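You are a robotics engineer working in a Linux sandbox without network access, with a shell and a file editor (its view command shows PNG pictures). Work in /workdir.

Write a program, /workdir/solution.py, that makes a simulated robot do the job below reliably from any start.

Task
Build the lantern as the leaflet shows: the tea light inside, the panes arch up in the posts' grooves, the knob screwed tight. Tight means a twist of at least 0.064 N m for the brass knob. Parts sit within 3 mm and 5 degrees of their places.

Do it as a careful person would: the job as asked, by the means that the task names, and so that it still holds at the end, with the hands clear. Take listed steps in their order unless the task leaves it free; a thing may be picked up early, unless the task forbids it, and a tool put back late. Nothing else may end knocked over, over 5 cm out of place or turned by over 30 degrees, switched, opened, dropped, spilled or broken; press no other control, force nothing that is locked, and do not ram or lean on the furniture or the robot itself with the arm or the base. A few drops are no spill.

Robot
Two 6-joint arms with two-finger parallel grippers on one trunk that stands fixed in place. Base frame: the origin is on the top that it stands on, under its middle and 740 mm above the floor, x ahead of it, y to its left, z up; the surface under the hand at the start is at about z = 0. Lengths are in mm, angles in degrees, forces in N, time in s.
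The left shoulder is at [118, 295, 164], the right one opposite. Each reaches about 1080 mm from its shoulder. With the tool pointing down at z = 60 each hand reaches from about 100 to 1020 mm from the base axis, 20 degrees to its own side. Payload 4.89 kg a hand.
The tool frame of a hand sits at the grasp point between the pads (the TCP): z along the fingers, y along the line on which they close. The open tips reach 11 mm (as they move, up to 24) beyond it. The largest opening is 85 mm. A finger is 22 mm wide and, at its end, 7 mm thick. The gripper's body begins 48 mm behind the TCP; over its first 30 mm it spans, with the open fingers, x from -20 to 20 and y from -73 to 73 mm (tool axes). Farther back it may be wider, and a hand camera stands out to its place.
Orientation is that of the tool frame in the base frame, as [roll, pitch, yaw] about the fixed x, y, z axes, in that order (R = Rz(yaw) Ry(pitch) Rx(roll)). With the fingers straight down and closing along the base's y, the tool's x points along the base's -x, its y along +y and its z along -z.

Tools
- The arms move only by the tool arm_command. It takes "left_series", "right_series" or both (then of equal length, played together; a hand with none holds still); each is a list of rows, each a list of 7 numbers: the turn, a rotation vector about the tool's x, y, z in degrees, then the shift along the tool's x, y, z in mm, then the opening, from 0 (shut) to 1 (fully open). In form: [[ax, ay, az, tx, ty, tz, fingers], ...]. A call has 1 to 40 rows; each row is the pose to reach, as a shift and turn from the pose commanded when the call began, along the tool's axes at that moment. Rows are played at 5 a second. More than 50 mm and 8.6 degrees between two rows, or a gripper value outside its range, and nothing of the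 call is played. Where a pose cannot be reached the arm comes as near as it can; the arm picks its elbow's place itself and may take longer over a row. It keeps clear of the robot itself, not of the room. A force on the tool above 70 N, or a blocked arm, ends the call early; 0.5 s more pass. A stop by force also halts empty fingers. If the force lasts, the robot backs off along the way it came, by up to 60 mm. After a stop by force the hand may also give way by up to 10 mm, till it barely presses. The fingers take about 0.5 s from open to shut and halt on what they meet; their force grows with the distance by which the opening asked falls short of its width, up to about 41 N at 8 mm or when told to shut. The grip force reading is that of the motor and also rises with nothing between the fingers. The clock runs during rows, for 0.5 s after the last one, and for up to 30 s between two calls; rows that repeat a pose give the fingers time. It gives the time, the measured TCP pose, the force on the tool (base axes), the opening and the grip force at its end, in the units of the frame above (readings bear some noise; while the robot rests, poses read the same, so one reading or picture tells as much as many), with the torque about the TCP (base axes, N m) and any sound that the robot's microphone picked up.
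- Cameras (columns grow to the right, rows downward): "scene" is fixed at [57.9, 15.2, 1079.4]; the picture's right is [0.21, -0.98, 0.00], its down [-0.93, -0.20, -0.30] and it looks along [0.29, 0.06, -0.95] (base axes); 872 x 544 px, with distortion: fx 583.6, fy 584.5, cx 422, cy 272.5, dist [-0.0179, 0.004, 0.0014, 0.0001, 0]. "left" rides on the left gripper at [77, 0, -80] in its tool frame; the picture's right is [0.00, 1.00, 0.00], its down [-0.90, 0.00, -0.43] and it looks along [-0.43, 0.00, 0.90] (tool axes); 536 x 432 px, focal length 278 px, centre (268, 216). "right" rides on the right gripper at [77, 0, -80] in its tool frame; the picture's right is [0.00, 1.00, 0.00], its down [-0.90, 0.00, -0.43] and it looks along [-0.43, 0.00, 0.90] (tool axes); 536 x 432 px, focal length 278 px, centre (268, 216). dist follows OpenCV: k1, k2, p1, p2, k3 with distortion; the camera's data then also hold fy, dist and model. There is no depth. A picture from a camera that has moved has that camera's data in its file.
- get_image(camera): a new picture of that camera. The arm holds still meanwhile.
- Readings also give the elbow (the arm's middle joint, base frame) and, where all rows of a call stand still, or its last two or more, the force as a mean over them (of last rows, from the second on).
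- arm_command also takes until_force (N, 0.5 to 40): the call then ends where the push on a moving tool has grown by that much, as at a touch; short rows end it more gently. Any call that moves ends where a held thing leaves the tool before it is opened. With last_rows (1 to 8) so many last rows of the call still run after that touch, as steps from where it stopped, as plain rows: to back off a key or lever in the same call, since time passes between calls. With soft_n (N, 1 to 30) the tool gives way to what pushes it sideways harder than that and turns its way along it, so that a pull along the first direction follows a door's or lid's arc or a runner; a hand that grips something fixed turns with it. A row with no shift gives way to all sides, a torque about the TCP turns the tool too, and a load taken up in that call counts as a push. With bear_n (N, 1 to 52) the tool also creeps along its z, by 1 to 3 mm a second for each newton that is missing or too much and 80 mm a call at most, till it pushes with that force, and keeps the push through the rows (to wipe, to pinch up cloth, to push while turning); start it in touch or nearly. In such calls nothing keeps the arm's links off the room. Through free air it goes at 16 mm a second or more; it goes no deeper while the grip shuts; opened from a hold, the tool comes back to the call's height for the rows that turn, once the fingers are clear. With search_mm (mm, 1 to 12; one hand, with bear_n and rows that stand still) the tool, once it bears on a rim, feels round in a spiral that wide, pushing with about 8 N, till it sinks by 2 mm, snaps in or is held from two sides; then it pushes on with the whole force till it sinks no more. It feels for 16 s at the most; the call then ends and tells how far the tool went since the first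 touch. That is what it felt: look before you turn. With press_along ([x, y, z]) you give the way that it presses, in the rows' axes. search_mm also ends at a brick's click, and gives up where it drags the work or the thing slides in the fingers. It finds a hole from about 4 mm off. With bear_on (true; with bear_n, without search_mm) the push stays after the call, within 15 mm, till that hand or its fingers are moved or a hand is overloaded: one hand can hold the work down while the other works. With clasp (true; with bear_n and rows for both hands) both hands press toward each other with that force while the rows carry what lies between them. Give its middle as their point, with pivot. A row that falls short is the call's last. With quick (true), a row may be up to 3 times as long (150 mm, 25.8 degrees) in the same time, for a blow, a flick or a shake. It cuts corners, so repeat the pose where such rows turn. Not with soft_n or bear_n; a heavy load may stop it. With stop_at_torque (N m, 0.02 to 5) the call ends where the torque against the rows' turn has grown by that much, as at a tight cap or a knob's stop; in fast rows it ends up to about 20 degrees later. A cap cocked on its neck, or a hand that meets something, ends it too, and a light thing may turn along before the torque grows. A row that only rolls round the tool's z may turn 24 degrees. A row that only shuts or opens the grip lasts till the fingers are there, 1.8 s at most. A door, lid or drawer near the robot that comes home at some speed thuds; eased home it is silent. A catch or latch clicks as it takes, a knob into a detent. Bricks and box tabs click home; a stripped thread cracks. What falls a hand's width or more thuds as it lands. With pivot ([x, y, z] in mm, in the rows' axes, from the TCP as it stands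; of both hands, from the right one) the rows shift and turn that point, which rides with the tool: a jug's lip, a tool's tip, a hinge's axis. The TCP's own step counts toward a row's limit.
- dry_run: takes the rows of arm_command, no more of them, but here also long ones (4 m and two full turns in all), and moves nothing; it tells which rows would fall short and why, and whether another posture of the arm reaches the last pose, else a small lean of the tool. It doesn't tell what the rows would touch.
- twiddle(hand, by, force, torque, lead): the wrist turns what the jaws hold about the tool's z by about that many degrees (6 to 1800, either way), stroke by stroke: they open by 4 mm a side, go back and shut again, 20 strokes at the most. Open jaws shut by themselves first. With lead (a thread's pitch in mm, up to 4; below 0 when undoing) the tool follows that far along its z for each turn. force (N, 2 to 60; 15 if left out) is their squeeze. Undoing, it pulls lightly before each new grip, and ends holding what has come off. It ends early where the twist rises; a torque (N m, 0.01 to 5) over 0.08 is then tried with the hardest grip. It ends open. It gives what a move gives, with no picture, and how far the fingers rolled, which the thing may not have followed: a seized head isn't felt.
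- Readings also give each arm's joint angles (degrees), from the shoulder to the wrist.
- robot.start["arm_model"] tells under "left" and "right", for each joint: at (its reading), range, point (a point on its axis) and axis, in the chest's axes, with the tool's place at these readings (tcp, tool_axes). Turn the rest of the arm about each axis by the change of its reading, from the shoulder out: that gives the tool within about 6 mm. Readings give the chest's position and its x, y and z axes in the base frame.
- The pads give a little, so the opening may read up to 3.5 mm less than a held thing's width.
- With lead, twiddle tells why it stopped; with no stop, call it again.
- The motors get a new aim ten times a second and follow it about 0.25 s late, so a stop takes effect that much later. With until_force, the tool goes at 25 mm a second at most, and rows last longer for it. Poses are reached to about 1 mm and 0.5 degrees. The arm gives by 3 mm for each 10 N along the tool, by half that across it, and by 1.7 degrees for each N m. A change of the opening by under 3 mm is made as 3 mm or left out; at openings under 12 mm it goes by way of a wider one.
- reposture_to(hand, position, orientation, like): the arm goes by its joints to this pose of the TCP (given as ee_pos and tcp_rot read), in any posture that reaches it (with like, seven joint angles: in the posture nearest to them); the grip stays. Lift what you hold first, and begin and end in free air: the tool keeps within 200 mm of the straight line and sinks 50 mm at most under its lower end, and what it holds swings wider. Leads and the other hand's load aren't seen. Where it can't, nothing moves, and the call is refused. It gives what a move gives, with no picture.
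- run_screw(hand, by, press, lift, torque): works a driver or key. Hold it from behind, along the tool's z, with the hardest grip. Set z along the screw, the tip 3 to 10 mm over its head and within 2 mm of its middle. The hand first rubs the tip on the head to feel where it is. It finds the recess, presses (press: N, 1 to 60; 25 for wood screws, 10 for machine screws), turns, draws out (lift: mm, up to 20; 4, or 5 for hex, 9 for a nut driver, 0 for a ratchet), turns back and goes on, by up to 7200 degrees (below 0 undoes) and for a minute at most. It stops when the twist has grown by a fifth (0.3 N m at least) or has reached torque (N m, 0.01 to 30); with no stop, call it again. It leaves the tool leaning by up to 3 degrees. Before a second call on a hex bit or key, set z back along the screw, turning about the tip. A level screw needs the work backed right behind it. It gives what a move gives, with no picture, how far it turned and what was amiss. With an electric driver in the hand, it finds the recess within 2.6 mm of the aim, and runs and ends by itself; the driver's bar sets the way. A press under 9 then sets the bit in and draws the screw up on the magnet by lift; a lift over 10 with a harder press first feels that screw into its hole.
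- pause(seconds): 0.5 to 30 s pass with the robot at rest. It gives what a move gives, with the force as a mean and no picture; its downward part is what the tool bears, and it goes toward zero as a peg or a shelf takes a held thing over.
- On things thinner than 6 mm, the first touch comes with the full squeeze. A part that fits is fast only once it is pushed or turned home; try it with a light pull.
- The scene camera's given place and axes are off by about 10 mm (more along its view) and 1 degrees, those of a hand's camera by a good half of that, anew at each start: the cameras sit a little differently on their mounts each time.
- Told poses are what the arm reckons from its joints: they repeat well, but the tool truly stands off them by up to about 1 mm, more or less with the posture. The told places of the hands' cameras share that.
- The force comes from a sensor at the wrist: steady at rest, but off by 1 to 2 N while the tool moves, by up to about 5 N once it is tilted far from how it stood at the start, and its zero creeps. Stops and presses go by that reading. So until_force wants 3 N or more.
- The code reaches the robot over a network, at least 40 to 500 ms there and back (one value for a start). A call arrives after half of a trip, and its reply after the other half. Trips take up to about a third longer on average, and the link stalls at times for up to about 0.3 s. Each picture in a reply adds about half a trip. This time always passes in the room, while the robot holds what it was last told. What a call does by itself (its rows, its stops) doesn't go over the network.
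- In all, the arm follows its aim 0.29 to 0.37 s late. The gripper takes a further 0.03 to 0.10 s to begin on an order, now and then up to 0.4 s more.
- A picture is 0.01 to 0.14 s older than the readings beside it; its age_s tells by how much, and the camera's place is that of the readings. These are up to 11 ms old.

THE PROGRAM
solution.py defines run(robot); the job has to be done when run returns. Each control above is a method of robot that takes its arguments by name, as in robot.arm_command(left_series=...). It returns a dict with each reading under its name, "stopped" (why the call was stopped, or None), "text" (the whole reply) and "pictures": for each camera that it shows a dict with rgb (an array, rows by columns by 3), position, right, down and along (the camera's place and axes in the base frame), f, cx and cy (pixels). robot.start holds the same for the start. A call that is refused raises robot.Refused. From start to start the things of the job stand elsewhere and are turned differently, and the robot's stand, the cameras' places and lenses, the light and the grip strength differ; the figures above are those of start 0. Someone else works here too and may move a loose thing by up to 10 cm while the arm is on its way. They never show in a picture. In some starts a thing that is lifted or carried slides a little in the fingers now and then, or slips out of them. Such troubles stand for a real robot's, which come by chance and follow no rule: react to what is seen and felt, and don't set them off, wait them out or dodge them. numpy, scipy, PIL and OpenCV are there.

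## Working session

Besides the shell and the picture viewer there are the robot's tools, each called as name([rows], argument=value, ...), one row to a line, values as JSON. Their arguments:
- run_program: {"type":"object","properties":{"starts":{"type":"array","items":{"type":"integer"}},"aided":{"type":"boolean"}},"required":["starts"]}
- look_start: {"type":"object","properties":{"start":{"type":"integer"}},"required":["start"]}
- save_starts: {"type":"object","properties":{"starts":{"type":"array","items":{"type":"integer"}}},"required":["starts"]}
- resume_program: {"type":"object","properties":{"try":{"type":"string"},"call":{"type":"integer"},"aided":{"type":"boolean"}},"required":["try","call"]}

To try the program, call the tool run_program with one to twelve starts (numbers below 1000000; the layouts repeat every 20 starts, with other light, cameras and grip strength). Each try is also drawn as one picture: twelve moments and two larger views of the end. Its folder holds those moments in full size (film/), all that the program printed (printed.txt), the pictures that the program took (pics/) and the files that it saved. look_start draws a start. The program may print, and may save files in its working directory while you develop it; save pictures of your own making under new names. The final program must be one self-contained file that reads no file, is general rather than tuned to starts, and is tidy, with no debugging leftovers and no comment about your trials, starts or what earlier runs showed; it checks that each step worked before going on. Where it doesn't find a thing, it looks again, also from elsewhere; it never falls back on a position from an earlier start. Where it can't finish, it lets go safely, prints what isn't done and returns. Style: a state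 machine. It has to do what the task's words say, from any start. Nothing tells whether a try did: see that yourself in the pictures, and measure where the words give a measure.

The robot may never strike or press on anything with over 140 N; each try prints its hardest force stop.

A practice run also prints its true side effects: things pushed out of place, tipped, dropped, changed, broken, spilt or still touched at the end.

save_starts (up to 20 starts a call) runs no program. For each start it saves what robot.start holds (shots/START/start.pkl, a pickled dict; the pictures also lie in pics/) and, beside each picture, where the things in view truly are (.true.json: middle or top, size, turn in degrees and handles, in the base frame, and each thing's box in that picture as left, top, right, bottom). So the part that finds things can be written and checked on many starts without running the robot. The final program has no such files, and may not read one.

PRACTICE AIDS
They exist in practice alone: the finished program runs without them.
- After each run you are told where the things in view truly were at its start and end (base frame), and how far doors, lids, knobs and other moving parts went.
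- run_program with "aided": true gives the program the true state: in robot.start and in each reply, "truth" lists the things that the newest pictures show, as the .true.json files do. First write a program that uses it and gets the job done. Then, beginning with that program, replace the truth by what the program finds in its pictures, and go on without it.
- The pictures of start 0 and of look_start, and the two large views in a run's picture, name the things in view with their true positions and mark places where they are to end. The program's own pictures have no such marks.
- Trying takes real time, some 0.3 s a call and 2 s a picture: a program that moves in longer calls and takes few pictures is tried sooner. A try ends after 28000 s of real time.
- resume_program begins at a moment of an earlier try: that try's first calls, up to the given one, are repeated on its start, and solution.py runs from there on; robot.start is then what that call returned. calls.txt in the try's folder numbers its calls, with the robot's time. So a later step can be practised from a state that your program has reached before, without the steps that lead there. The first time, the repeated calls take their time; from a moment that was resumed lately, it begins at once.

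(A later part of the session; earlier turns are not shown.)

```bash
cd /workdir; grep -v "fit \|choose\|find\]\|approach" runs/011_start2/printed.txt | cut -c1-190 | head -190
```

```text
[survey] call 0 t=0  
     mount [-5.03  5.83  7.03 -0.34 -0.13 -0.32] [0.34 0.37 0.52 0.06 0.08 0.15]
     mount [-0.75 -0.78 -3.53 -0.1  -0.91  0.15] [0.38 0.4  0.52 0.06 0.08 0.15]
   cpu 19.0
[search] call 51 t=67 candle holder right
   at [282.7  285.87  19.09] lean 0.0 yaw -0.0 [([282.0, 286.0, 19.0], 0, -133.0)]
   at [281.88 285.84  18.96] lean 0.0 yaw 0.1 [([282.0, 286.0, 19.0], 0, -133.0)]
[grasp] call 67 t=94 candle holder left
[carry] call 71 t=100 candle holder left
     true-held [-0.    0.37 -0.25] tilt 0 vs 0.1 w 42.8
[insert] call 74 t=106 candle holder left
     true-held [-0.15 -0.17 -0.71] tilt 1 vs 0.2 w 42.8
     true-held [-0.22 -0.27 -0.47] tilt 1 vs 0.2 w 42.8
insert candle holder (0, 0) above -0.43 [ 0.3 -0.7  1.4]
[release] call 79 t=113 candle holder left
   at [384.81   5.25  31.34] lean 0.3 yaw 0.1 [([385.0, 5.0, 32.0], 0, -133.0)]
[verify] call 81 t=117 candle holder left
seated candle holder [-0.03  0.46  0.18 -0.11 -0.37  0.  ] 1.0
   at [218.44 -27.93  30.  ] lean 20.2 yaw 0.4 [([219.0, -27.0, 32.0], 22, -49.0)]
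   cpu 4.7
[grasp] call 93 t=144 tea light right
[carry] call 97 t=151 tea light right
     true-held [-0.27 -1.45 -1.4 ] tilt 23 vs 20.2 w 37.2
[put_down] call 98 t=151 tea light right
     true-held [ 2.07 -0.68 -2.2 ] tilt 2 vs 0.1 w 37.2
   at [274.67 -35.29  34.84] lean 0.2 yaw -0.2 [([278.0, -35.0, 36.0], 0, -47.0)]
   cpu 3.1
   at [277.73 -35.58  34.78] lean 0.1 yaw 0.7 [([278.0, -35.0, 36.0], 0, -47.0)]
[grasp] call 113 t=175 tea light right
[carry] call 117 t=183 tea light right
     true-held [-0.7  -0.7  -1.63] tilt 0 vs 0.1 w 37.2
[insert] call 120 t=188 tea light right
     true-held [ 0.05 -0.8  -2.18] tilt 1 vs 0.3 w 37.2
     true-held [ 0.01 -0.6  -1.99] tilt 1 vs 0.2 w 37.2
insert tea light (0, 0) above -0.43 [0.3 0.4 1.2]
[release] call 125 t=196 tea light right
   at [384.76   5.8   50.85] lean 0.2 yaw 0.2 [([385.0, 5.0, 52.0], 0, -137.0)]
[verify] call 127 t=200 tea light right
seated tea light [-0.41 -0.27  0.5  -0.26  0.19 -0.  ] 1.0
   at [444.19 185.33  69.  ] lean 0.0 yaw 0.2 [([445.0, 185.0, 69.0], 0, 180.0)]
[find_in_rack] call 128 t=200 post right
   at [445.63 185.07  68.63] lean 0.0 yaw 0.3 [([445.0, 185.0, 69.0], 0, 180.0)]
[grasp] call 135 t=209 post left
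[carry] call 139 t=216 post left
     true-held [ 1.12  0.1  -1.19] tilt 0 vs 0.0 w 16.0
[insert] call 143 t=224 post left
     true-held [ 0.73  0.07 -1.23] tilt 0 vs 0.3 w 16.0
     true-held [ 1.47 -0.03 -1.15] tilt 0 vs 0.2 w 16.0
insert post (0, 0) above 12.91 [-0.2 -0.1 -0.8]
insert post (0, 0.6) above 13.11 [ 0.2 -0.2 -0.1]
insert post (0, -0.6) above -0.48 [ 0.2 -1.1  1.1]
[release] call 154 t=241 post left
   at [423.94  45.37  73.23] lean 0.3 yaw -179.9 [([425.0, 45.0, 74.0], 0, 0.0)]
[verify] call 156 t=245 post left
seated post [ 0.22 -0.16 -0.5  -0.17 -0.41  0.22] 0.9484536082474226
   at [443.91 255.33  69.  ] lean 0.0 yaw 0.2 [([445.0, 255.0, 69.0], 0, 0.0)]
[find_in_rack] call 157 t=245 post left
   at [444.04 254.01  68.72] lean 0.0 yaw -179.1 [([445.0, 255.0, 69.0], 0, 0.0)]
[grasp] call 162 t=251 post left
[carry] call 166 t=259 post left
     true-held [0.94 0.33 0.3 ] tilt 0 vs 0.0 w 16.0
[insert] call 169 t=264 post left
     true-held [ 0.35 -0.32  0.52] tilt 0 vs 0.1 w 16.0
     true-held [ 0.18 -0.2   0.01] tilt 0 vs 0.1 w 16.0
insert post (0, 0) above 0.29 [ 0.  -0.4  1. ]
[release] call 174 t=272 post left
   at [344.72  44.92  73.41] lean 0.3 yaw -89.6 [([345.0, 45.0, 74.0], 0, 90.0)]
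[verify] call 176 t=275 post left
seated post [ 0.09  0.22 -0.97 -0.01 -0.17  0.27] 1.0
   at [374.19 185.05  69.  ] lean 0.0 yaw 0.2 [([375.0, 185.0, 69.0], 0, 0.0)]
[find_in_rack] call 177 t=275 post left
   at [375.81 184.22  68.63] lean 0.0 yaw -179.3 [([375.0, 185.0, 69.0], 0, 0.0)]
[grasp] call 182 t=280 post left
[carry] call 186 t=287 post left
     true-held [-1.44 -0.03  0.65] tilt 0 vs 0.1 w 16.0
[insert] call 190 t=296 post left
     true-held [ 1.18  0.64 -1.92] tilt 0 vs 0.1 w 16.0
     true-held [ 1.23  0.11 -1.96] tilt 0 vs 0.2 w 16.0
insert post (0, 0) above -1.14 [ 0.  -0.6  1. ]
[release] call 195 t=304 post left
   at [344.34 -34.67  72.61] lean 0.3 yaw 0.3 [([345.0, -35.0, 74.0], 0, 180.0)]
[verify] call 197 t=308 post left
seated post [-0.08  0.32 -1.67  0.24 -0.21 -0.49] 0.9960629921259843
   at [373.91 255.05  69.  ] lean 0.0 yaw 0.2 [([375.0, 255.0, 69.0], 0, -90.0)]
[find_in_rack] call 198 t=308 post left
   at [373.7  253.85  68.45] lean 0.0 yaw 91.1 [([375.0, 255.0, 69.0], 0, -90.0)]
[grasp] call 203 t=314 post left
[carry] call 207 t=322 post left
     true-held [ 0.68 -0.2  -0.75] tilt 0 vs 0.0 w 16.0
[insert] call 210 t=327 post left
     true-held [ 0.93 -0.31 -1.03] tilt 0 vs 0.1 w 16.0
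     true-held [ 0.64  0.37 -1.71] tilt 0 vs 0.1 w 16.0
insert post (0, 0) above 13.1 [ 0.5 -0.6  0.6]
insert post (0, 0.6) above 12.5 [ 0.3 -0.3 -0.8]
insert post (0, -0.6) above 12.9 [ 0.2 -0.4 -0.3]
     true-held [ 0.3   0.06 -1.86] tilt 0 vs 0.2 w 16.0
insert post (0, 0) above -1.32 [1.  0.3 0.5]
[release] call 225 t=349 post left
   at [424.3  -35.38  72.63] lean 0.0 yaw 90.1 [([425.0, -35.0, 74.0], 0, -90.0)]
[verify] call 227 t=353 post left
seated post [ 0.3   0.47 -1.04  0.13 -0.2  -1.3 ] 0.9798994974874372
   at [ 380.57 -159.92   61.  ] lean 0.0 yaw 90.2 [([378.0, -160.0, 61.0], 2, -90.0)]
[find_in_rack] call 228 t=353 pane left
   at [ 380.52 -160.25   61.13] lean 0.0 yaw 90.1 [([378.0, -160.0, 61.0], 2, -90.0)]
[grasp] call 235 t=364 pane right
[carry] call 239 t=371 pane right
[insert] call 241 t=376 pane right
     true-held [-0.57 -0.24  0.79] tilt 0 vs 0.2 w 2.0
     true-held [0.72 0.05 0.25] tilt 0 vs 0.2 w 2.0
insert pane (0, 0) above -0.17 [-0.7  0.5  1.3]
[release] call 252 t=397 pane right
   at [385.39  45.13  80.67] lean 0.2 yaw 0.0 [([386.0, 45.0, 81.0], 0, 0.0)]
[verify] call 254 t=401 pane right
seated pane [-0.03 -0.04 -2.73  0.06  0.93 -1.78] 0.7469879518072289
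   at [ 450.57 -159.65   61.  ] lean 0.0 yaw 90.2 [([448.0, -160.0, 61.0], 2, -90.0)]
[find_in_rack] call 256 t=401 pane right
   at [ 450.68 -159.6    60.66] lean 0.0 yaw 90.4 [([448.0, -160.0, 61.0], 2, -90.0)]
[grasp] call 263 t=412 pane right
[carry] call 267 t=419 pane right
[insert] call 270 t=427 pane right
     true-held [ 0.61 -0.08 -0.48] tilt 0 vs 0.2 w 2.0
     true-held [-0.71 -0.29  0.18] tilt 0 vs 0.2 w 2.0
insert pane (0, 0) above 0.12 [-0.3  0.7  1.1]
[release] call 281 t=449 pane right
   at [344.85   5.48  81.14] lean 0.2 yaw 89.9 [([345.0, 6.0, 81.0], 0, 90.0)]
[verify] call 283 t=453 pane right
seated pane [-0.01  0.2  -1.   -0.17  0.5   0.49] 0.9879518072289156
   at [ 381.01 -269.92   61.  ] lean 0.0 yaw 90.2 [([378.0, -270.0, 61.0], 2, -90.0)]
[find_in_rack] call 285 t=453 pane right
   at [ 381.88 -269.72   60.65] lean 0.0 yaw 89.9 [([378.0, -270.0, 61.0], 2, -90.0)]
[grasp] call 292 t=467 pane right
[carry] call 296 t=474 pane right
   STOP arm_command stopped in row 18 (right hand): the held thing left the tool; the commanded pose is now the measured one [384.18 -35.06 284.69] []
trouble: stopped in row 18 (right hand): the held thing left the tool; the commanded pose is now the measured one
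[recover] call 298 t=479 pane right
   at [384.18 -34.97  64.47] lean 25.3 yaw 0.6 [([366.0, -70.0, 60.0], 39, -166.0)]
[find_in_rack] call 300 t=482 pane right
   at [ 380.02 -268.21   61.12] lean 0.0 yaw 90.2 [([448.0, -270.0, 61.0], 2, -90.0)]
   at [ 380.02 -268.21   61.12] lean 0.0 yaw 90.2 [([448.0, -270.0, 61.0], 2, -90.0)]
trouble: no hand can look for the pane
[recover] call 305 t=489 pane left
   at [ 380.02 -268.21   61.12] lean 0.0 yaw 90.2 [([448.0, -270.0, 61.0], 2, -90.0)]
trouble: no hand can look for the pane
[recover] call 309 t=494 pane left
   at [ 380.02 -268.21   61.12] lean 0.0 yaw 90.2 [([448.0, -270.0, 61.0], 2, -90.0)]
trouble: no hand can look for the pane
[recover] call 313 t=500 pane left
   at [ 380.02 -268.21   61.12] lean 0.0 yaw 90.2 [([448.0, -270.0, 61.0], 2, -90.0)]
trouble: no hand can look for the pane
[recover] call 317 t=507 pane left
   at [ 380.02 -268.21   61.12] lean 0.0 yaw 90.2 [([448.0, -270.0, 61.0], 2, -90.0)]
trouble: no hand can look for the pane
calls 321 pictures 83 cpu 61
```

run_program(starts=[3,4,7], aided=true)

```text
start 3: the program ran to its end; ended at 720 s after 380 calls; force stops 0; side effects: none; picture: runs/012_start3/film.png
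truly, at the start (base frame, mm): brass candle holder middle [274.0, -49.0, 19.0], turned -144.0 degrees; battery tea light middle [207.0, 153.0, 27.0], turned -142.0 degrees; grooved post middle [375.0, 155.0, 69.0], turned -90.0 degrees; grooved post middle [445.0, 155.0, 69.0], turned 0.0 degrees; grooved post middle [375.0, 85.0, 69.0], turned 0.0 degrees; grooved post middle [445.0, 85.0, 69.0], turned -180.0 degrees; stamped acetate pane middle [448.0, -260.0, 61.0], turned -90.0 degrees; stamped acetate pane middle [378.0, -260.0, 61.0], turned -90.0 degrees; stamped acetate pane middle [448.0, -370.0, 61.0], turned -90.0 degrees; stamped acetate pane middle [378.0, -370.0, 61.0], turned -90.0 degrees; square lantern frame middle [281.0, -244.0, 16.0], turned -174.0 degrees; lantern roof middle [292.0, -372.0, 38.0], turned -90.0 degrees; brass knob middle [264.0, 46.0, 22.0], turned -77.0 degrees; lantern leaflet middle [644.0, -96.0, 133.0], turned -91.0 degrees; lantern foot middle [385.0, -95.0, 19.0], turned -90.0 degrees; lantern board middle [375.0, -95.0, 14.0], turned -90.0 degrees
truly, at the end (base frame, mm): brass candle holder middle [385.0, -95.0, 32.0], turned -53.0 degrees; battery tea light middle [385.0, -95.0, 52.0], turned -82.0 degrees; grooved post middle [425.0, -135.0, 74.0], turned -90.0 degrees; grooved post middle [345.0, -55.0, 74.0], turned 90.0 degrees; grooved post middle [345.0, -135.0, 74.0], turned 180.0 degrees; grooved post middle [425.0, -55.0, 74.0], turned 0.0 degrees; stamped acetate pane middle [345.0, -95.0, 81.0], turned 90.0 degrees; stamped acetate pane middle [385.0, -55.0, 81.0], turned 0.0 degrees; stamped acetate pane middle [385.0, -135.0, 81.0], turned -180.0 degrees; square lantern frame middle [385.0,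 -95.0, 132.0], turned -1.0 degrees; lantern roof middle [385.0, -95.0, 161.0], turned 88.0 degrees; brass knob middle [385.0, -95.0, 193.0], turned 132.0 degrees
.1, 164.1]
chest axes: [[1.0, 0.0, 0.0], [0.0, 1.0, 0.0], [0.0, 0.0, 1.0]]
fingers rolled: 1040.0
strokes: 7
time: 692.0
left_ee_pos: [386.2, -95.9, 206.8]
left_tcp_rot: [179.3, -0.8, -20.0]
left_wrist_force: [0.3, -0.5, 0.0]
left_mean force: [0.44, -0.45, -0.17]
left_moment: [0.07, 0.04, 0.03]
left_grip_width: 35.6
left_finger_force: 0.1
left_joint angles: [44.9, 16.3, 0.0, 92.3, 109.6, 89.8, -155.0]
left_elbow: [140.1, 331.1, 571.9]
right_ee_pos: [339.2, -425.1, 420.2]
right_tcp_rot: [-180.0, -15.1, 179.8]
right_wrist_force: [0.1, 0.1, -0.5]
right_mean force: [0.2, -0.02, -0.38]
right_moment: [-0.02, 0.01, 0.02]
right_grip_width: 42.4
right_finger_force: 0.1
right_joint angles: [-23.9, -21.5, 0.0, 93.9, 58.6, 96.0, -23.0]
right_elbow: [-80.0, -350.0, 559.1]
chest position: [-0.1, 0.1, 164.1]
chest axes: [[1.0, 0.0, 0.0], [0.0, 1.0, 0.0], [0.0, 0.0, 1.0]]
fingers rolled: 1080.0
strokes: 7
   STOP twiddle the twist at the wrist rose to the torque asked for [385.8  -96.4  206.93] []
time: 713.6
left_ee_pos: [385.8, -96.4, 206.9]
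left_tcp_rot: [-178.9, 0.2, 177.2]
left_wrist_force: [0.3, -0.7, -0.2]
left_mean force: [0.31, -0.58, -0.27]
left_moment: [0.09, 0.01, 0.03]
left_grip_width: 35.6
left_finger_force: 0.2
left_joint angles: [44.8, 16.4, 0.0, 92.1, 109.4, 89.4, 42.0]
left_elbow: [140.1, 331.1, 571.9]
right_ee_pos: [339.2, -425.1, 420.2]
right_tcp_rot: [-180.0, -15.1, 179.8]
right_wrist_force: [0.2, -0.2, -0.4]
right_mean force: [0.26, -0.07, -0.39]
right_moment: [0.03, 0.03, 0.0]
right_grip_width: 42.4
right_finger_force: 0.0
right_joint angles: [-23.9, -21.5, 0.0, 93.9, 58.6, 96.0, -23.0]
right_elbow: [-80.0, -350.0, 559.1]
chest position: [-0.1, 0.1, 164.1]
chest axes: [[1.0, 0.0, 0.0], [0.0, 1.0, 0.0], [0.0, 0.0, 1.0]]
fingers rolled: 30.0
strokes: 2
stopped: the twist at the wrist rose to the torque asked for
[release] call 375 t=714 knob left
   at [384.66 -96.44 193.52] lean 1.8 yaw 57.0 [([385.0, -95.0, 193.0], 0, 132.0)]
[verify] call 377 t=717 knob left
     fit seat_in pic 110 [ 0.01 -0.23 -0.09 -0.   -0.05  0.  ] sup 1.00/100 sd [0.08 0.23 0.59 0.1  0.1  0.1 ]
     fit seat_in pic 110 [ 0.34  0.2   1.07  0.05 -0.01 -1.63] sup 0.88/296 sd [0.07 0.04 0.14 0.13 0.12 0.07]
     fit verify pic 110 [-0.01  0.46  1.88  0.6   0.56 -0.  ] sup 0.95/116 sd [0.23 0.09 0.45 0.41 0.47 1.5 ]
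seated knob [-0.01  0.46  1.88  0.6   0.56 -0.  ] 0.9482758620689655
[choose] call 378 t=717 knob left
[finish] call 378 t=717 knob left
calls 380 pictures 111 cpu 70

start 4: the program ran to its end; ended at 725 s after 401 calls; force stops 0; side effects: none; picture: runs/012_start4/film.png
truly, at the start (base frame, mm): brass candle holder middle [205.0, 3.0, 10.0], turned 115.0 degrees; battery tea light middle [242.0, -88.0, 36.0], turned -134.0 degrees; grooved post middle [375.0, 105.0, 69.0], turned -90.0 degrees; grooved post middle [445.0, 105.0, 69.0], turned 0.0 degrees; grooved post middle [375.0, 35.0, 69.0], turned 0.0 degrees; grooved post middle [445.0, 35.0, 69.0], turned 180.0 degrees; stamped acetate pane middle [448.0, -310.0, 61.0], turned -90.0 degrees; stamped acetate pane middle [378.0, -310.0, 61.0], turned -90.0 degrees; stamped acetate pane middle [448.0, -420.0, 61.0], turned -90.0 degrees; stamped acetate pane middle [378.0, -420.0, 61.0], turned -90.0 degrees; square lantern frame middle [243.0, -208.0, 16.0], turned -165.0 degrees; lantern roof middle [305.0, -372.0, 38.0], turned -23.0 degrees; brass knob middle [271.0, 141.0, 22.0], turned -15.0 degrees; lantern leaflet middle [644.0, -248.0, 133.0], turned -90.0 degrees; lantern foot middle [385.0, -145.0, 19.0], turned -90.0 degrees; lantern board middle [375.0, -145.0, 14.0], turned -90.0 degrees
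truly, at the end (base frame, mm): brass candle holder middle [384.0, -145.0, 32.0], turned 86.0 degrees; battery tea light middle [384.0, -144.0, 52.0], turned -14.0 degrees; grooved post middle [425.0, -185.0, 74.0], turned -90.0 degrees; grooved post middle [345.0, -105.0, 74.0], turned 90.0 degrees; grooved post middle [345.0, -185.0, 74.0], turned 180.0 degrees; grooved post middle [425.0, -105.0, 74.0], turned -1.0 degrees; stamped acetate pane middle [345.0, -145.0, 81.0], turned -90.0 degrees; stamped acetate pane middle [385.0, -105.0, 81.0], turned 1.0 degrees; stamped acetate pane middle [384.0, -185.0, 81.0], turned -179.0 degrees; square lantern frame middle [385.0, -145.0, 132.0], turned 179.0 degrees; lantern roof middle [385.0, -145.0, 161.0], turned 89.0 degrees; brass knob middle [385.0, -145.0, 193.0], turned 15.0 degrees
-0.0, 164.2]
chest axes: [[1.0, 0.0, 0.0], [0.0, 1.0, 0.0], [0.0, 0.0, 1.0]]
fingers rolled: 1040.0
strokes: 7
time: 685.5
left_ee_pos: [384.0, -146.1, 210.7]
left_tcp_rot: [-179.9, -0.9, -18.9]
left_wrist_force: [-0.2, -0.3, 0.2]
left_mean force: [-0.18, -0.27, 0.28]
left_moment: [0.05, 0.0, -0.03]
left_grip_width: 35.5
left_finger_force: 0.0
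left_joint angles: [48.6, 21.9, 0.0, 83.9, 106.5, 90.5, -150.3]
left_elbow: [160.1, 296.1, 558.0]
right_ee_pos: [338.2, -474.8, 420.6]
right_tcp_rot: [-179.9, -15.0, 179.7]
right_wrist_force: [0.8, -0.2, -1.1]
right_mean force: [0.43, -0.38, -1.22]
right_moment: [0.03, 0.14, -0.03]
right_grip_width: 42.5
right_finger_force: 0.0
right_joint angles: [-32.0, -21.2, 0.0, 94.0, 59.9, 97.9, -30.8]
right_elbow: [-67.2, -333.1, 560.0]
chest position: [0.1, -0.0, 164.2]
chest axes: [[1.0, 0.0, 0.0], [0.0, 1.0, 0.0], [0.0, 0.0, 1.0]]
fingers rolled: 900.0
strokes: 6
   STOP twiddle the twist at the wrist rose to the torque asked for [ 384.1  -146.1   210.41] []
time: 718.4
left_ee_pos: [384.1, -146.1, 210.6]
left_tcp_rot: [179.3, 0.1, 105.5]
left_wrist_force: [-0.5, -0.3, 0.0]
left_mean force: [-0.46, -0.33, 0.09]
left_moment: [0.05, -0.06, 0.0]
left_grip_width: 35.9
left_finger_force: 0.0
left_joint angles: [48.6, 22.1, 0.0, 83.6, 106.0, 90.6, -25.9]
left_elbow: [160.0, 295.1, 558.0]
right_ee_pos: [338.2, -474.8, 420.6]
right_tcp_rot: [-179.9, -15.0, 179.7]
right_wrist_force: [0.4, -0.4, -1.2]
right_mean force: [0.5, -0.31, -1.15]
right_moment: [0.06, 0.1, -0.03]
right_grip_width: 42.5
right_finger_force: 0.0
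right_joint angles: [-32.0, -21.2, 0.0, 94.0, 59.9, 97.9, -30.8]
right_elbow: [-67.2, -333.1, 560.0]
chest position: [0.1, -0.0, 164.2]
chest axes: [[1.0, 0.0, 0.0], [0.0, 1.0, 0.0], [0.0, 0.0, 1.0]]
fingers rolled: 206.0
strokes: 4
stopped: the twist at the wrist rose to the torque asked for
[release] call 396 t=718 knob left
   at [ 384.5  -146.89  194.62] lean 0.7 yaw -14.5 [([385.0, -145.0, 193.0], 0, 15.0)]
[verify] call 398 t=722 knob left
     fit seat_in pic 114 [ 0.12  0.2   0.03 -0.04 -0.   -0.05] sup 1.00/115 sd [0.2  0.08 0.57 0.1  0.1  0.1 ]
     fit seat_in pic 114 [ 0.15 -0.55  1.13 -0.04 -0.17 -1.13] sup 0.92/280 sd [0.05 0.07 0.15 0.13 0.14 0.06]
     fit verify pic 114 [ 0.02  0.21  2.32  0.07 -0.13  0.  ] sup 1.00/117 sd [0.1  0.23 0.49 0.48 0.43 1.5 ]
seated knob [ 0.02  0.21  2.32  0.07 -0.13  0.  ] 1.0
[choose] call 399 t=722 knob left
[finish] call 399 t=722 knob left
calls 401 pictures 115 cpu 72

start 7: the program ran to its end; ended at 811 s after 402 calls; force stops 0; side effects: none; picture: runs/012_start7/film.png
truly, at the start (base frame, mm): brass candle holder middle [168.0, 200.0, 15.0], turned -171.0 degrees; battery tea light middle [279.0, 107.0, 36.0], turned 104.0 degrees; grooved post middle [325.0, 255.0, 69.0], turned -90.0 degrees; grooved post middle [395.0, 255.0, 69.0], turned 0.0 degrees; grooved post middle [325.0, 185.0, 69.0], turned 0.0 degrees; grooved post middle [395.0, 185.0, 69.0], turned 180.0 degrees; stamped acetate pane middle [398.0, -160.0, 61.0], turned -90.0 degrees; stamped acetate pane middle [328.0, -160.0, 61.0], turned -90.0 degrees; stamped acetate pane middle [398.0, -270.0, 61.0], turned -90.0 degrees; stamped acetate pane middle [328.0, -270.0, 61.0], turned -90.0 degrees; square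 lantern frame middle [157.0, -17.0, 14.0], turned 127.0 degrees; lantern roof middle [226.0, -227.0, 38.0], turned 38.0 degrees; brass knob middle [194.0, 147.0, 22.0], turned -15.0 degrees; lantern leaflet middle [586.0, -39.0, 133.0], turned -89.0 degrees; lantern foot middle [335.0, 5.0, 19.0], turned -90.0 degrees; lantern board middle [325.0, 5.0, 14.0], turned -90.0 degrees
truly, at the end (base frame, mm): brass candle holder middle [335.0, 5.0, 32.0], turned 9.0 degrees; battery tea light middle [334.0, 5.0, 52.0], turned -106.0 degrees; grooved post middle [375.0, -35.0, 74.0], turned -90.0 degrees; grooved post middle [295.0, 45.0, 74.0], turned 90.0 degrees; grooved post middle [295.0, -35.0, 74.0], turned 179.0 degrees; stamped acetate pane middle [295.0, 4.0, 81.0], turned 91.0 degrees; stamped acetate pane middle [335.0, -35.0, 81.0], turned 1.0 degrees; square lantern frame middle [335.0, 5.0, 132.0], turned -91.0 degrees; lantern roof middle [335.0, 5.0, 161.0], turned -91.0 degrees; brass knob middle [335.0, 5.0, 193.0], turned -136.0 degrees
on: [0.0, -0.1, 164.0]
chest axes: [[1.0, 0.0, 0.0], [0.0, 1.0, 0.0], [0.0, 0.0, 1.0]]
fingers rolled: 1060.0
strokes: 7
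time: 782.9
left_ee_pos: [334.3, 3.8, 208.4]
left_tcp_rot: [179.9, 0.3, -9.1]
left_wrist_force: [0.1, -0.1, 0.5]
left_mean force: [0.03, -0.08, 0.63]
left_moment: [0.02, -0.01, -0.01]
left_grip_width: 35.5
left_finger_force: 0.0
left_joint angles: [40.9, 1.8, 0.0, 108.8, 110.5, 89.7, -148.3]
left_elbow: [66.0, 405.9, 589.0]
right_ee_pos: [340.0, -324.7, 420.5]
right_tcp_rot: [179.9, -15.0, 179.9]
right_wrist_force: [0.7, -0.5, -0.5]
right_mean force: [0.53, -0.55, -0.41]
right_moment: [0.07, 0.1, -0.02]
right_grip_width: 42.5
right_finger_force: 0.1
right_joint angles: [-6.7, -19.5, 0.0, 92.4, 57.9, 91.6, -6.4]
right_elbow: [-79.9, -396.0, 565.3]
chest position: [0.0, -0.1, 164.0]
chest axes: [[1.0, 0.0, 0.0], [0.0, 1.0, 0.0], [0.0, 0.0, 1.0]]
fingers rolled: 1080.0
strokes: 7
   STOP twiddle the twist at the wrist rose to the torque asked for [334.9    3.8  208.31] []
time: 803.4
left_ee_pos: [334.9, 3.8, 208.5]
left_tcp_rot: [-179.6, -0.1, 146.5]
left_wrist_force: [-0.1, 0.1, 0.2]
left_mean force: [0.11, -0.14, 0.4]
left_moment: [-0.01, -0.04, -0.02]
left_grip_width: 35.5
left_finger_force: 0.1
left_joint angles: [40.7, 1.8, 0.0, 108.8, 110.5, 89.6, 7.2]
left_elbow: [66.0, 405.9, 589.0]
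right_ee_pos: [340.0, -324.7, 420.6]
right_tcp_rot: [179.9, -15.0, 179.9]
right_wrist_force: [0.6, -0.7, -0.6]
right_mean force: [0.52, -0.62, -0.41]
right_moment: [0.09, 0.09, -0.02]
right_grip_width: 42.5
right_finger_force: 0.0
right_joint angles: [-6.7, -19.5, 0.0, 92.4, 57.9, 91.6, -6.4]
right_elbow: [-79.9, -396.0, 565.3]
chest position: [0.0, -0.1, 164.0]
chest axes: [[1.0, 0.0, 0.0], [0.0, 1.0, 0.0], [0.0, 0.0, 1.0]]
fingers rolled: 9.0
strokes: 2
stopped: the twist at the wrist rose to the torque asked for
[release] call 397 t=803 knob left
   at [335.36   3.6  193.96] lean 0.6 yaw -3.8 [([335.0, 5.0, 193.0], 0, -136.0)]
[verify] call 399 t=807 knob left
     fit seat_in pic 110 [-0.33 -0.08  0.24 -0.   -0.04 -0.03] sup 0.90/155 sd [0.08 0.1  0.56 0.1  0.1  0.09]
     fit seat_in pic 110 [ 0.53 -0.14  1.05 -0.06 -0.12 -1.05] sup 0.92/309 sd [0.07 0.06 0.16 0.11 0.13 0.07]
     fit verify pic 110 [ 0.06  0.25  1.94 -0.05  0.56 -0.  ] sup 0.96/117 sd [0.23 0.16 0.51 0.42 0.45 1.5 ]
seated knob [ 0.06  0.25  1.94 -0.05  0.56 -0.  ] 0.9572649572649573
[choose] call 400 t=807 knob left
[finish] call 400 t=807 knob left
calls 402 pictures 111 cpu 72
```

```bash
cd /workdir && ls && wc -l src/*.py tail.py dev.py && cat mk.sh res.sh && cat src/a_geom.py src/b_parts.py
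```

```text
__pycache__
body.py
body2.py
dev.py
lib0.py
mk.sh
pics
res.sh
runs
shots
show.py
solution.py
src
start0
t1.py
t2.py
t3.py
t4.py
t5.py
t6.py
t7.py
t8.py
t9.py
tail.py
v
  214 src/a_geom.py
  100 src/b_parts.py
  246 src/c_fit.py
  242 src/d_arm.py
  213 src/e_find.py
  141 src/f_world.py
  435 src/g_build.py
  131 tail.py
   60 dev.py
 1782 total
#!/bin/bash
# mk.sh body.py : all of src + a body
cd /workdir; cat src/[a-y]_*.py "$@" > solution.py; python3 -m py_compile solution.py
#!/bin/bash
# res.sh run call : build for resuming
cd /workdir; sed "s#^RESUME = None#RESUME = ('/workdir/runs/$1/state.pkl', $2)#" tail.py > /tmp/tail_r.py; ./mk.sh /tmp/tail_r.py
import functools
import itertools

import cv2
import numpy as np
from scipy import ndimage
from scipy.spatial import ConvexHull, cKDTree
from scipy.spatial.transform import Rotation

# ------------------------------------------------------------------ geometry

X, Y, Z = np.eye(3)


def unit(v):
    v = np.asarray(v, float)
    return v / max(np.linalg.norm(v), 1e-12)


def turn(axis, degrees):
    return Rotation.from_rotvec(unit(axis) * np.radians(degrees)).as_matrix()


def pose(position=(0, 0, 0), axes=None):
    T = np.eye(4)
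    T[:3, 3] = position
    if axes is not None:
        T[:3, :3] = axes
    return T


def spin(axis, degrees):
    return pose(axes=turn(axis, degrees))


def shift(x, y, z):
    return pose((x, y, z))


def inv(T):
    return pose(-T[:3, :3].T @ T[:3, 3], T[:3, :3].T)


def apply(T, points):
    return np.asarray(points, float) @ T[:3, :3].T + T[:3, 3]


def rotvec(R):
    return Rotation.from_matrix(R[:3, :3]).as_rotvec(degrees=True)


def twist(x):
    """Pose from a shift (mm) and a rotation vector (degrees)."""
    return pose(x[:3], Rotation.from_rotvec(x[3:], degrees=True).as_matrix())


def untwist(T):
    return np.r_[T[:3, 3], rotvec(T)]


def wrap(angle, period=360.0):
    return (angle + period / 2) % period - period / 2


def swing(a, b):
    """The smallest rotation that takes direction a to direction b."""
    a, b = unit(a), unit(b)
    axis = np.cross(a, b)
    if np.linalg.norm(axis) < 1e-9:
        return np.eye(3) if a @ b > 0 else turn(np.cross(a, (0.3, 0.5, 0.8)), 180)
    return turn(axis, np.degrees(np.arctan2(np.linalg.norm(axis), a @ b)))


def lean(T):
    """Angle between a pose's z axis and the vertical."""
    return np.degrees(np.arccos(np.clip(T[2, 2], -1, 1)))


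def heading(T):
    """Turn of a pose about the vertical, once its lean is taken out."""
    R = swing(T[:3, 2], Z) @ T[:3, :3]
    return np.degrees(np.arctan2(R[1, 0], R[0, 0]))


def upright(position, yaw=0.0):
    return pose(position, turn(Z, yaw))


def gap(A, B):
    """Distance (mm) and angle (degrees) between two poses."""
    return np.linalg.norm(A[:3, 3] - B[:3, 3]), np.linalg.norm(rotvec(inv(A) @ B))


def raised(T, height):
    return shift(0, 0, height) @ T


def level_match(points, seen):
    """The level shift and turn that take points nearest to where they are seen."""
    a, b = points - points.mean(0), seen - seen.mean(0)
    yaw = np.degrees(np.arctan2(np.cross(a, b)[:, 2].sum(), (a * b)[:, :2].sum()))
    return upright((*seen.mean(0)[:2], 0), yaw) @ shift(*-points.mean(0)[:2], 0)


def square(side, z, at=(0, 0)):
    h = side / 2
    return np.array([(at[0] + a * h, at[1] + b * h, z) for a, b in ((1, 1), (-1, 1), (-1, -1), (1, -1))])


def circle(radius, z, n=36):
    a = np.arange(n) * 2 * np.pi / n
    return np.c_[radius * np.cos(a), radius * np.sin(a), np.full(n, float(z))]


class Solid:
    """A convex body, given by its corners."""

    def __init__(self, *corners):
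        self.corners = np.vstack(corners).astype(float)
        self.planes = np.unique(np.round(ConvexHull(self.corners).equations, 5), axis=0)
        self.low, self.high = self.corners.min(0), self.corners.max(0)
        self.middle = (self.low + self.high) / 2

    def distance(self, points):
        """A lower bound of the points' distance; below 0 inside."""
        return (points @ self.planes[:, :3].T + self.planes[:, 3]).max(1)

    def blocks(self, eye, points, grow):
        """Which of the sight lines from eye to points pass through the body."""
        start = self.planes[:, :3] @ eye + self.planes[:, 3] - grow
        rate = (points - eye) @ self.planes[:, :3].T
        rate[np.abs(rate) < 1e-9] = 1e-9
        t = -start / rate
        enter = np.where(rate < 0, t, 0).max(1).clip(0)
        leave = np.where(rate > 0, t, 1).min(1).clip(None, 1)
        return enter < leave


def box(x0, x1, y0, y1, z0, z1):
    return Solid(list(itertools.product((x0, x1), (y0, y1), (z0, z1))))


def drum(r0, z0, r1, z1):
    return Solid(circle(r0, z0, 20), circle(r1, z1, 20))


def quarters(solid):
    return [Solid(apply(spin(Z, 90 * k), solid.corners)) for k in range(4)]


def surface_points(solid, spacing):
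    """Points spread over a solid's surface, its corners among them."""
    points = []
    for triangle in solid.corners[ConvexHull(solid.corners).simplices]:
        n = int(np.ceil(np.linalg.norm(triangle - np.roll(triangle, 1, 0), axis=1).max() / spacing))
        points += [np.array([i, j, n - i - j]) @ triangle / n for i in range(n + 1) for j in range(n + 1 - i)]
    points = np.array(points)
    _, first = np.unique(np.round((points - solid.middle) / (0.8 * spacing)), axis=0, return_index=True)
    return np.vstack([solid.corners, points[first]])


class Shape:
    """A part's solids, and the edges by which it is found in pictures.

    loops and lines are straight edges, rings are (radius, z), cones are
    (r0, z0, r1, z1) whose outlines depend on the view. An outlined shape is
    one box, of which only the outline counts."""

    def __init__(self, solids, loops=(), lines=(), rings=(), cones=(), outlined=False, step=2.5):
        self.solids, self.cones, self.outlined, self.step = solids, cones, outlined, step
        lines = list(lines) + [(p[i - 1], p[i]) for p in loops for i in range(len(p))]
        self.fixed = [self._line(a, b) for a, b in lines]
        for radius, z in rings:
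            points = circle(radius, z, max(12, int(2 * np.pi * radius / step)))
            self.fixed.append((points, np.cross(Z, points) / radius))
        self.corners = np.vstack([s.corners for s in solids])

    def _line(self, a, b):
        a, b = np.asarray(a, float), np.asarray(b, float)
        n = max(1, int(np.linalg.norm(b - a) / self.step))
        return a + np.outer((np.arange(n) + 0.5) / n, b - a), np.tile(unit(b - a), (n, 1))

    def edges(self, eye):
        """Points on the edges, their directions and the numbers of their edges."""
        runs = []
        for r0, z0, r1, z1 in self.cones:
            reach = (r0 + (r1 - r0) * (eye[2] - z0) / (z1 - z0)) / max(np.hypot(*eye[:2]), 1e-6)
            for side in (-1, 1) if abs(reach) < 1 else ():
                a = np.arctan2(eye[1], eye[0]) + side * np.arccos(reach)
                out = np.array([np.cos(a), np.sin(a), 0])
                runs.append(self._line(r0 * out + z0 * Z, r1 * out + z1 * Z))
        if self.outlined:
            ends = np.array([self.corners.min(0), self.corners.max(0)])
            facing = np.array([eye < ends[0], eye > ends[1]])
            for axis, i, j in itertools.product(range(3), range(2), range(2)):
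                u, v = (axis + 1) % 3, (axis + 2) % 3
                if facing[i, u] != facing[j, v]:
                    line = ends.copy()
                    line[:, u], line[:, v] = ends[i, u], ends[j, v]
                    runs.append(self._line(*line))
        runs += self.fixed
        return (np.vstack([r[0] for r in runs]), np.vstack([r[1] for r in runs]),
                np.concatenate([np.full(len(r[0]), i) for i, r in enumerate(runs)]))


def hidden(things, eye, points, grow):
    """Which points are hidden from eye by things, a list of (solids, pose)."""
    out = np.zeros(len(points), bool)
    for solids, T in things:
        local_eye, local = apply(inv(T), eye), apply(inv(T), points)
        for solid in solids:
            out |= solid.blocks(local_eye, local, grow)
    return out

# ------------------------------------------------------------------ the kit
# Each part's frame lies in the middle of its underside, z up; the foot's lies
# in the middle of its top, with x away from the robot and y toward the posts.

BOARD_TOP, FOOT_TOP = 9.0, 29.0
CORNERS = [(40, 40), (-40, 40), (-40, -40), (40, -40)]
GROOVE = [(8, 1.5), (3.5, 1.5), (3.5, -1.5), (8, -1.5)]
POST_OUTLINE = [(8, -8)] + GROOVE[::-1] + [(8, 8)] + [(y, x) for x, y in GROOVE] + [(-8, 8), (-8, -8)]
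POST_STANDS = [(60, 180), (60, 250), (-10, 180), (-10, 250)]
PANE_STANDS = [(-5, -165), (65, -165), (-5, -275), (65, -275)]


def ring_wall(outer, inner, z0, z1):
    a, b = circle(outer, 0, 12), circle(inner / np.cos(np.pi / 12), 0, 12)
    return [Solid(*[np.array([a[i - 1], a[i], b[i - 1], b[i]]) + z * Z for z in (z0, z1)]) for i in range(12)]


def uprights(low, high):
    return list(zip(low, high))


FOOT = Shape([box(-58, 58, -58, 58, -20, 0)],
             loops=[square(116, 0), square(116, -20)] + [square(16.4, 0, c) for c in CORNERS], rings=[(22.4, 0)])
BOARD = box(-150, 130, -330, 330, -29, -20)
RACKS = [box(-30, 80, 160, 270, -20, -8)] + [box(x - 12, x + 12, y - 44, y + 44, -20, -2) for x, y in PANE_STANDS]
LEAFLET = Solid([(x, y, z) for y in (-210, 210) for x, z in ((0, 0), (193, 265), (193, 0))])
LEAFLET_AHEAD = 155.0


class Part:
    """A kind of part: how it looks, where it is held and how it goes in.

    turns     in how many turns about its axis it is alike (0: round)
    grip      width between the fingers, height of the grip, reach of the tips below that, offset across
    entry     how far above its seat it first meets what takes it
    hull      solids that stand for it in outlines and in collision checks
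    marks     further (colour, point) pairs that tell one end from the other"""

    def __init__(self, name, shape, colour, turns, grip, entry, hull=None, marks=(), topples=False):
        self.name, self.shape, self.colour, self.turns = name, shape, colour, turns
        self.width, self.grip_z, self.grip_depth, self.grip_y = grip
        self.entry, self.marks, self.topples = entry, marks, topples
        self.hull = hull or shape.solids
        self.size = np.linalg.norm(np.ptp(shape.corners, axis=0))
        self.points = np.vstack([surface_points(s, self.size / 25) for s in self.hull])
        self.middle = np.array([0, 0, self.hull[0].middle[2]])
        self.radius = np.hypot(*self.points[:, :2].T).max()
        self.envelope = Solid(*[s.corners for s in self.hull])


HOLDER = Part("candle holder",
              Shape([drum(21.9, 0, 21.9, 2.5)] + ring_wall(21.9, 19.7, 0, 20), step=2.0,
                    rings=[(21.9, 20), (21.9, 0), (19.6, 20), (19.6, 2.5)], cones=[(21.9, 0, 21.9, 20)]),
              "brass", 0, grip=(44, 17, 7.5, 0), entry=7, hull=[drum(22, 0, 22, 20)])
LIGHT = Part("tea light",
             Shape([drum(18.8, 0, 18.8, 36), drum(5, 36, 3, 54)], step=2.0,
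                   rings=[(18.8, 36), (18.8, 0)], cones=[(18.8, 0, 18.8, 36)]),
             "pale", 0, grip=(38, 29, 8, 0), entry=17.5, hull=[drum(19, 0, 19, 36)],
             marks=[("wood", (0, 0, 43)), ("wood", (0, 0, 46))], topples=True)
POST = Part("post",
            Shape([box(-8, 8, -8, 8, 0, 120)], step=1.5, lines=uprights(square(16, 0), square(16, 120)),
                  loops=[[(x, y, 120) for x, y in POST_OUTLINE], square(16, 0)]),
            "pale", 4, grip=(16, 108, 14, 0), entry=15, topples=True)
PANE = Part("pane", Shape([box(-36, 36, -0.8, 0.8, 0, 104)], outlined=True, step=1.5),
            "red", 2, grip=(1.6, 96, 12, 0), entry=105)
FRAME = Part("frame",
             Shape(quarters(box(30, 53, -53, 53, 10, 14)) + quarters(box(49, 53, -53, 53, 0, 14)),
                   loops=[square(106, 14), square(106, 0), square(60, 14)],
                   lines=uprights(square(106, 0), square(106, 14))),
             "pale", 4, grip=(23, 11, 7.5, 41.5), entry=10, hull=quarters(box(30, 53, -53, 53, 0, 14)))
ROOF_BODY = [Solid(square(94, 8), square(94, 10), square(30, 33.5)), Solid(square(30, 33.5), square(30, 48))]
ROOF = Part("roof",
            Shape(ROOF_BODY + [Solid(square(59, 0), square(59, 8)), drum(3, 48, 3, 58)],
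                  loops=[square(94, 10), square(30, 33.5), square(30, 48)],
                  lines=uprights(square(94, 10), square(30, 33.5)) + uprights(square(30, 33.5), square(30, 48))),
            "green", 4, grip=(30, 44, 8, 0), entry=8, hull=ROOF_BODY + [Solid(square(59, 0), square(59, 8))])
KNOB = Part("knob",
            Shape([Solid(circle(11.6, 0, 20), circle(11.6, 16, 20), [26 * Z])], step=1.2,
                  rings=[(11.6, 16), (11.6, 0)], cones=[(11.6, 0, 11.6, 16), (11.6, 16, 0, 26)]),
            "brass", 0, grip=(23.5, 12, 8, 0), entry=10, topples=True)



class Step:
    """A step of the leaflet: a part, its seat in the foot's frame and the earlier steps that carry it."""

    def __init__(self, part, seat, carriers=()):
        self.part, self.seat, self.carriers = part, seat, carriers
        self.thing = None


def leaflet_steps():
    holder = Step(HOLDER, shift(0, 0, -7))
    light = Step(LIGHT, shift(0, 0, -4.5), [holder])
    posts = [Step(POST, upright((x, y, -15), 180 + 90 * k)) for k, (x, y) in enumerate(CORNERS)]
    panes = [Step(PANE, spin(Z, 90 * k) @ shift(0, 40, 0), [posts[k], posts[(k + 1) % 4]]) for k in range(4)]
    frame = Step(FRAME, shift(0, 0, 95), posts)
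    roof = Step(ROOF, shift(0, 0, 101), [frame])
    knob = Step(KNOB, shift(0, 0, 149), [roof])
    return [holder, light, *posts, *panes, frame, roof, knob]
```

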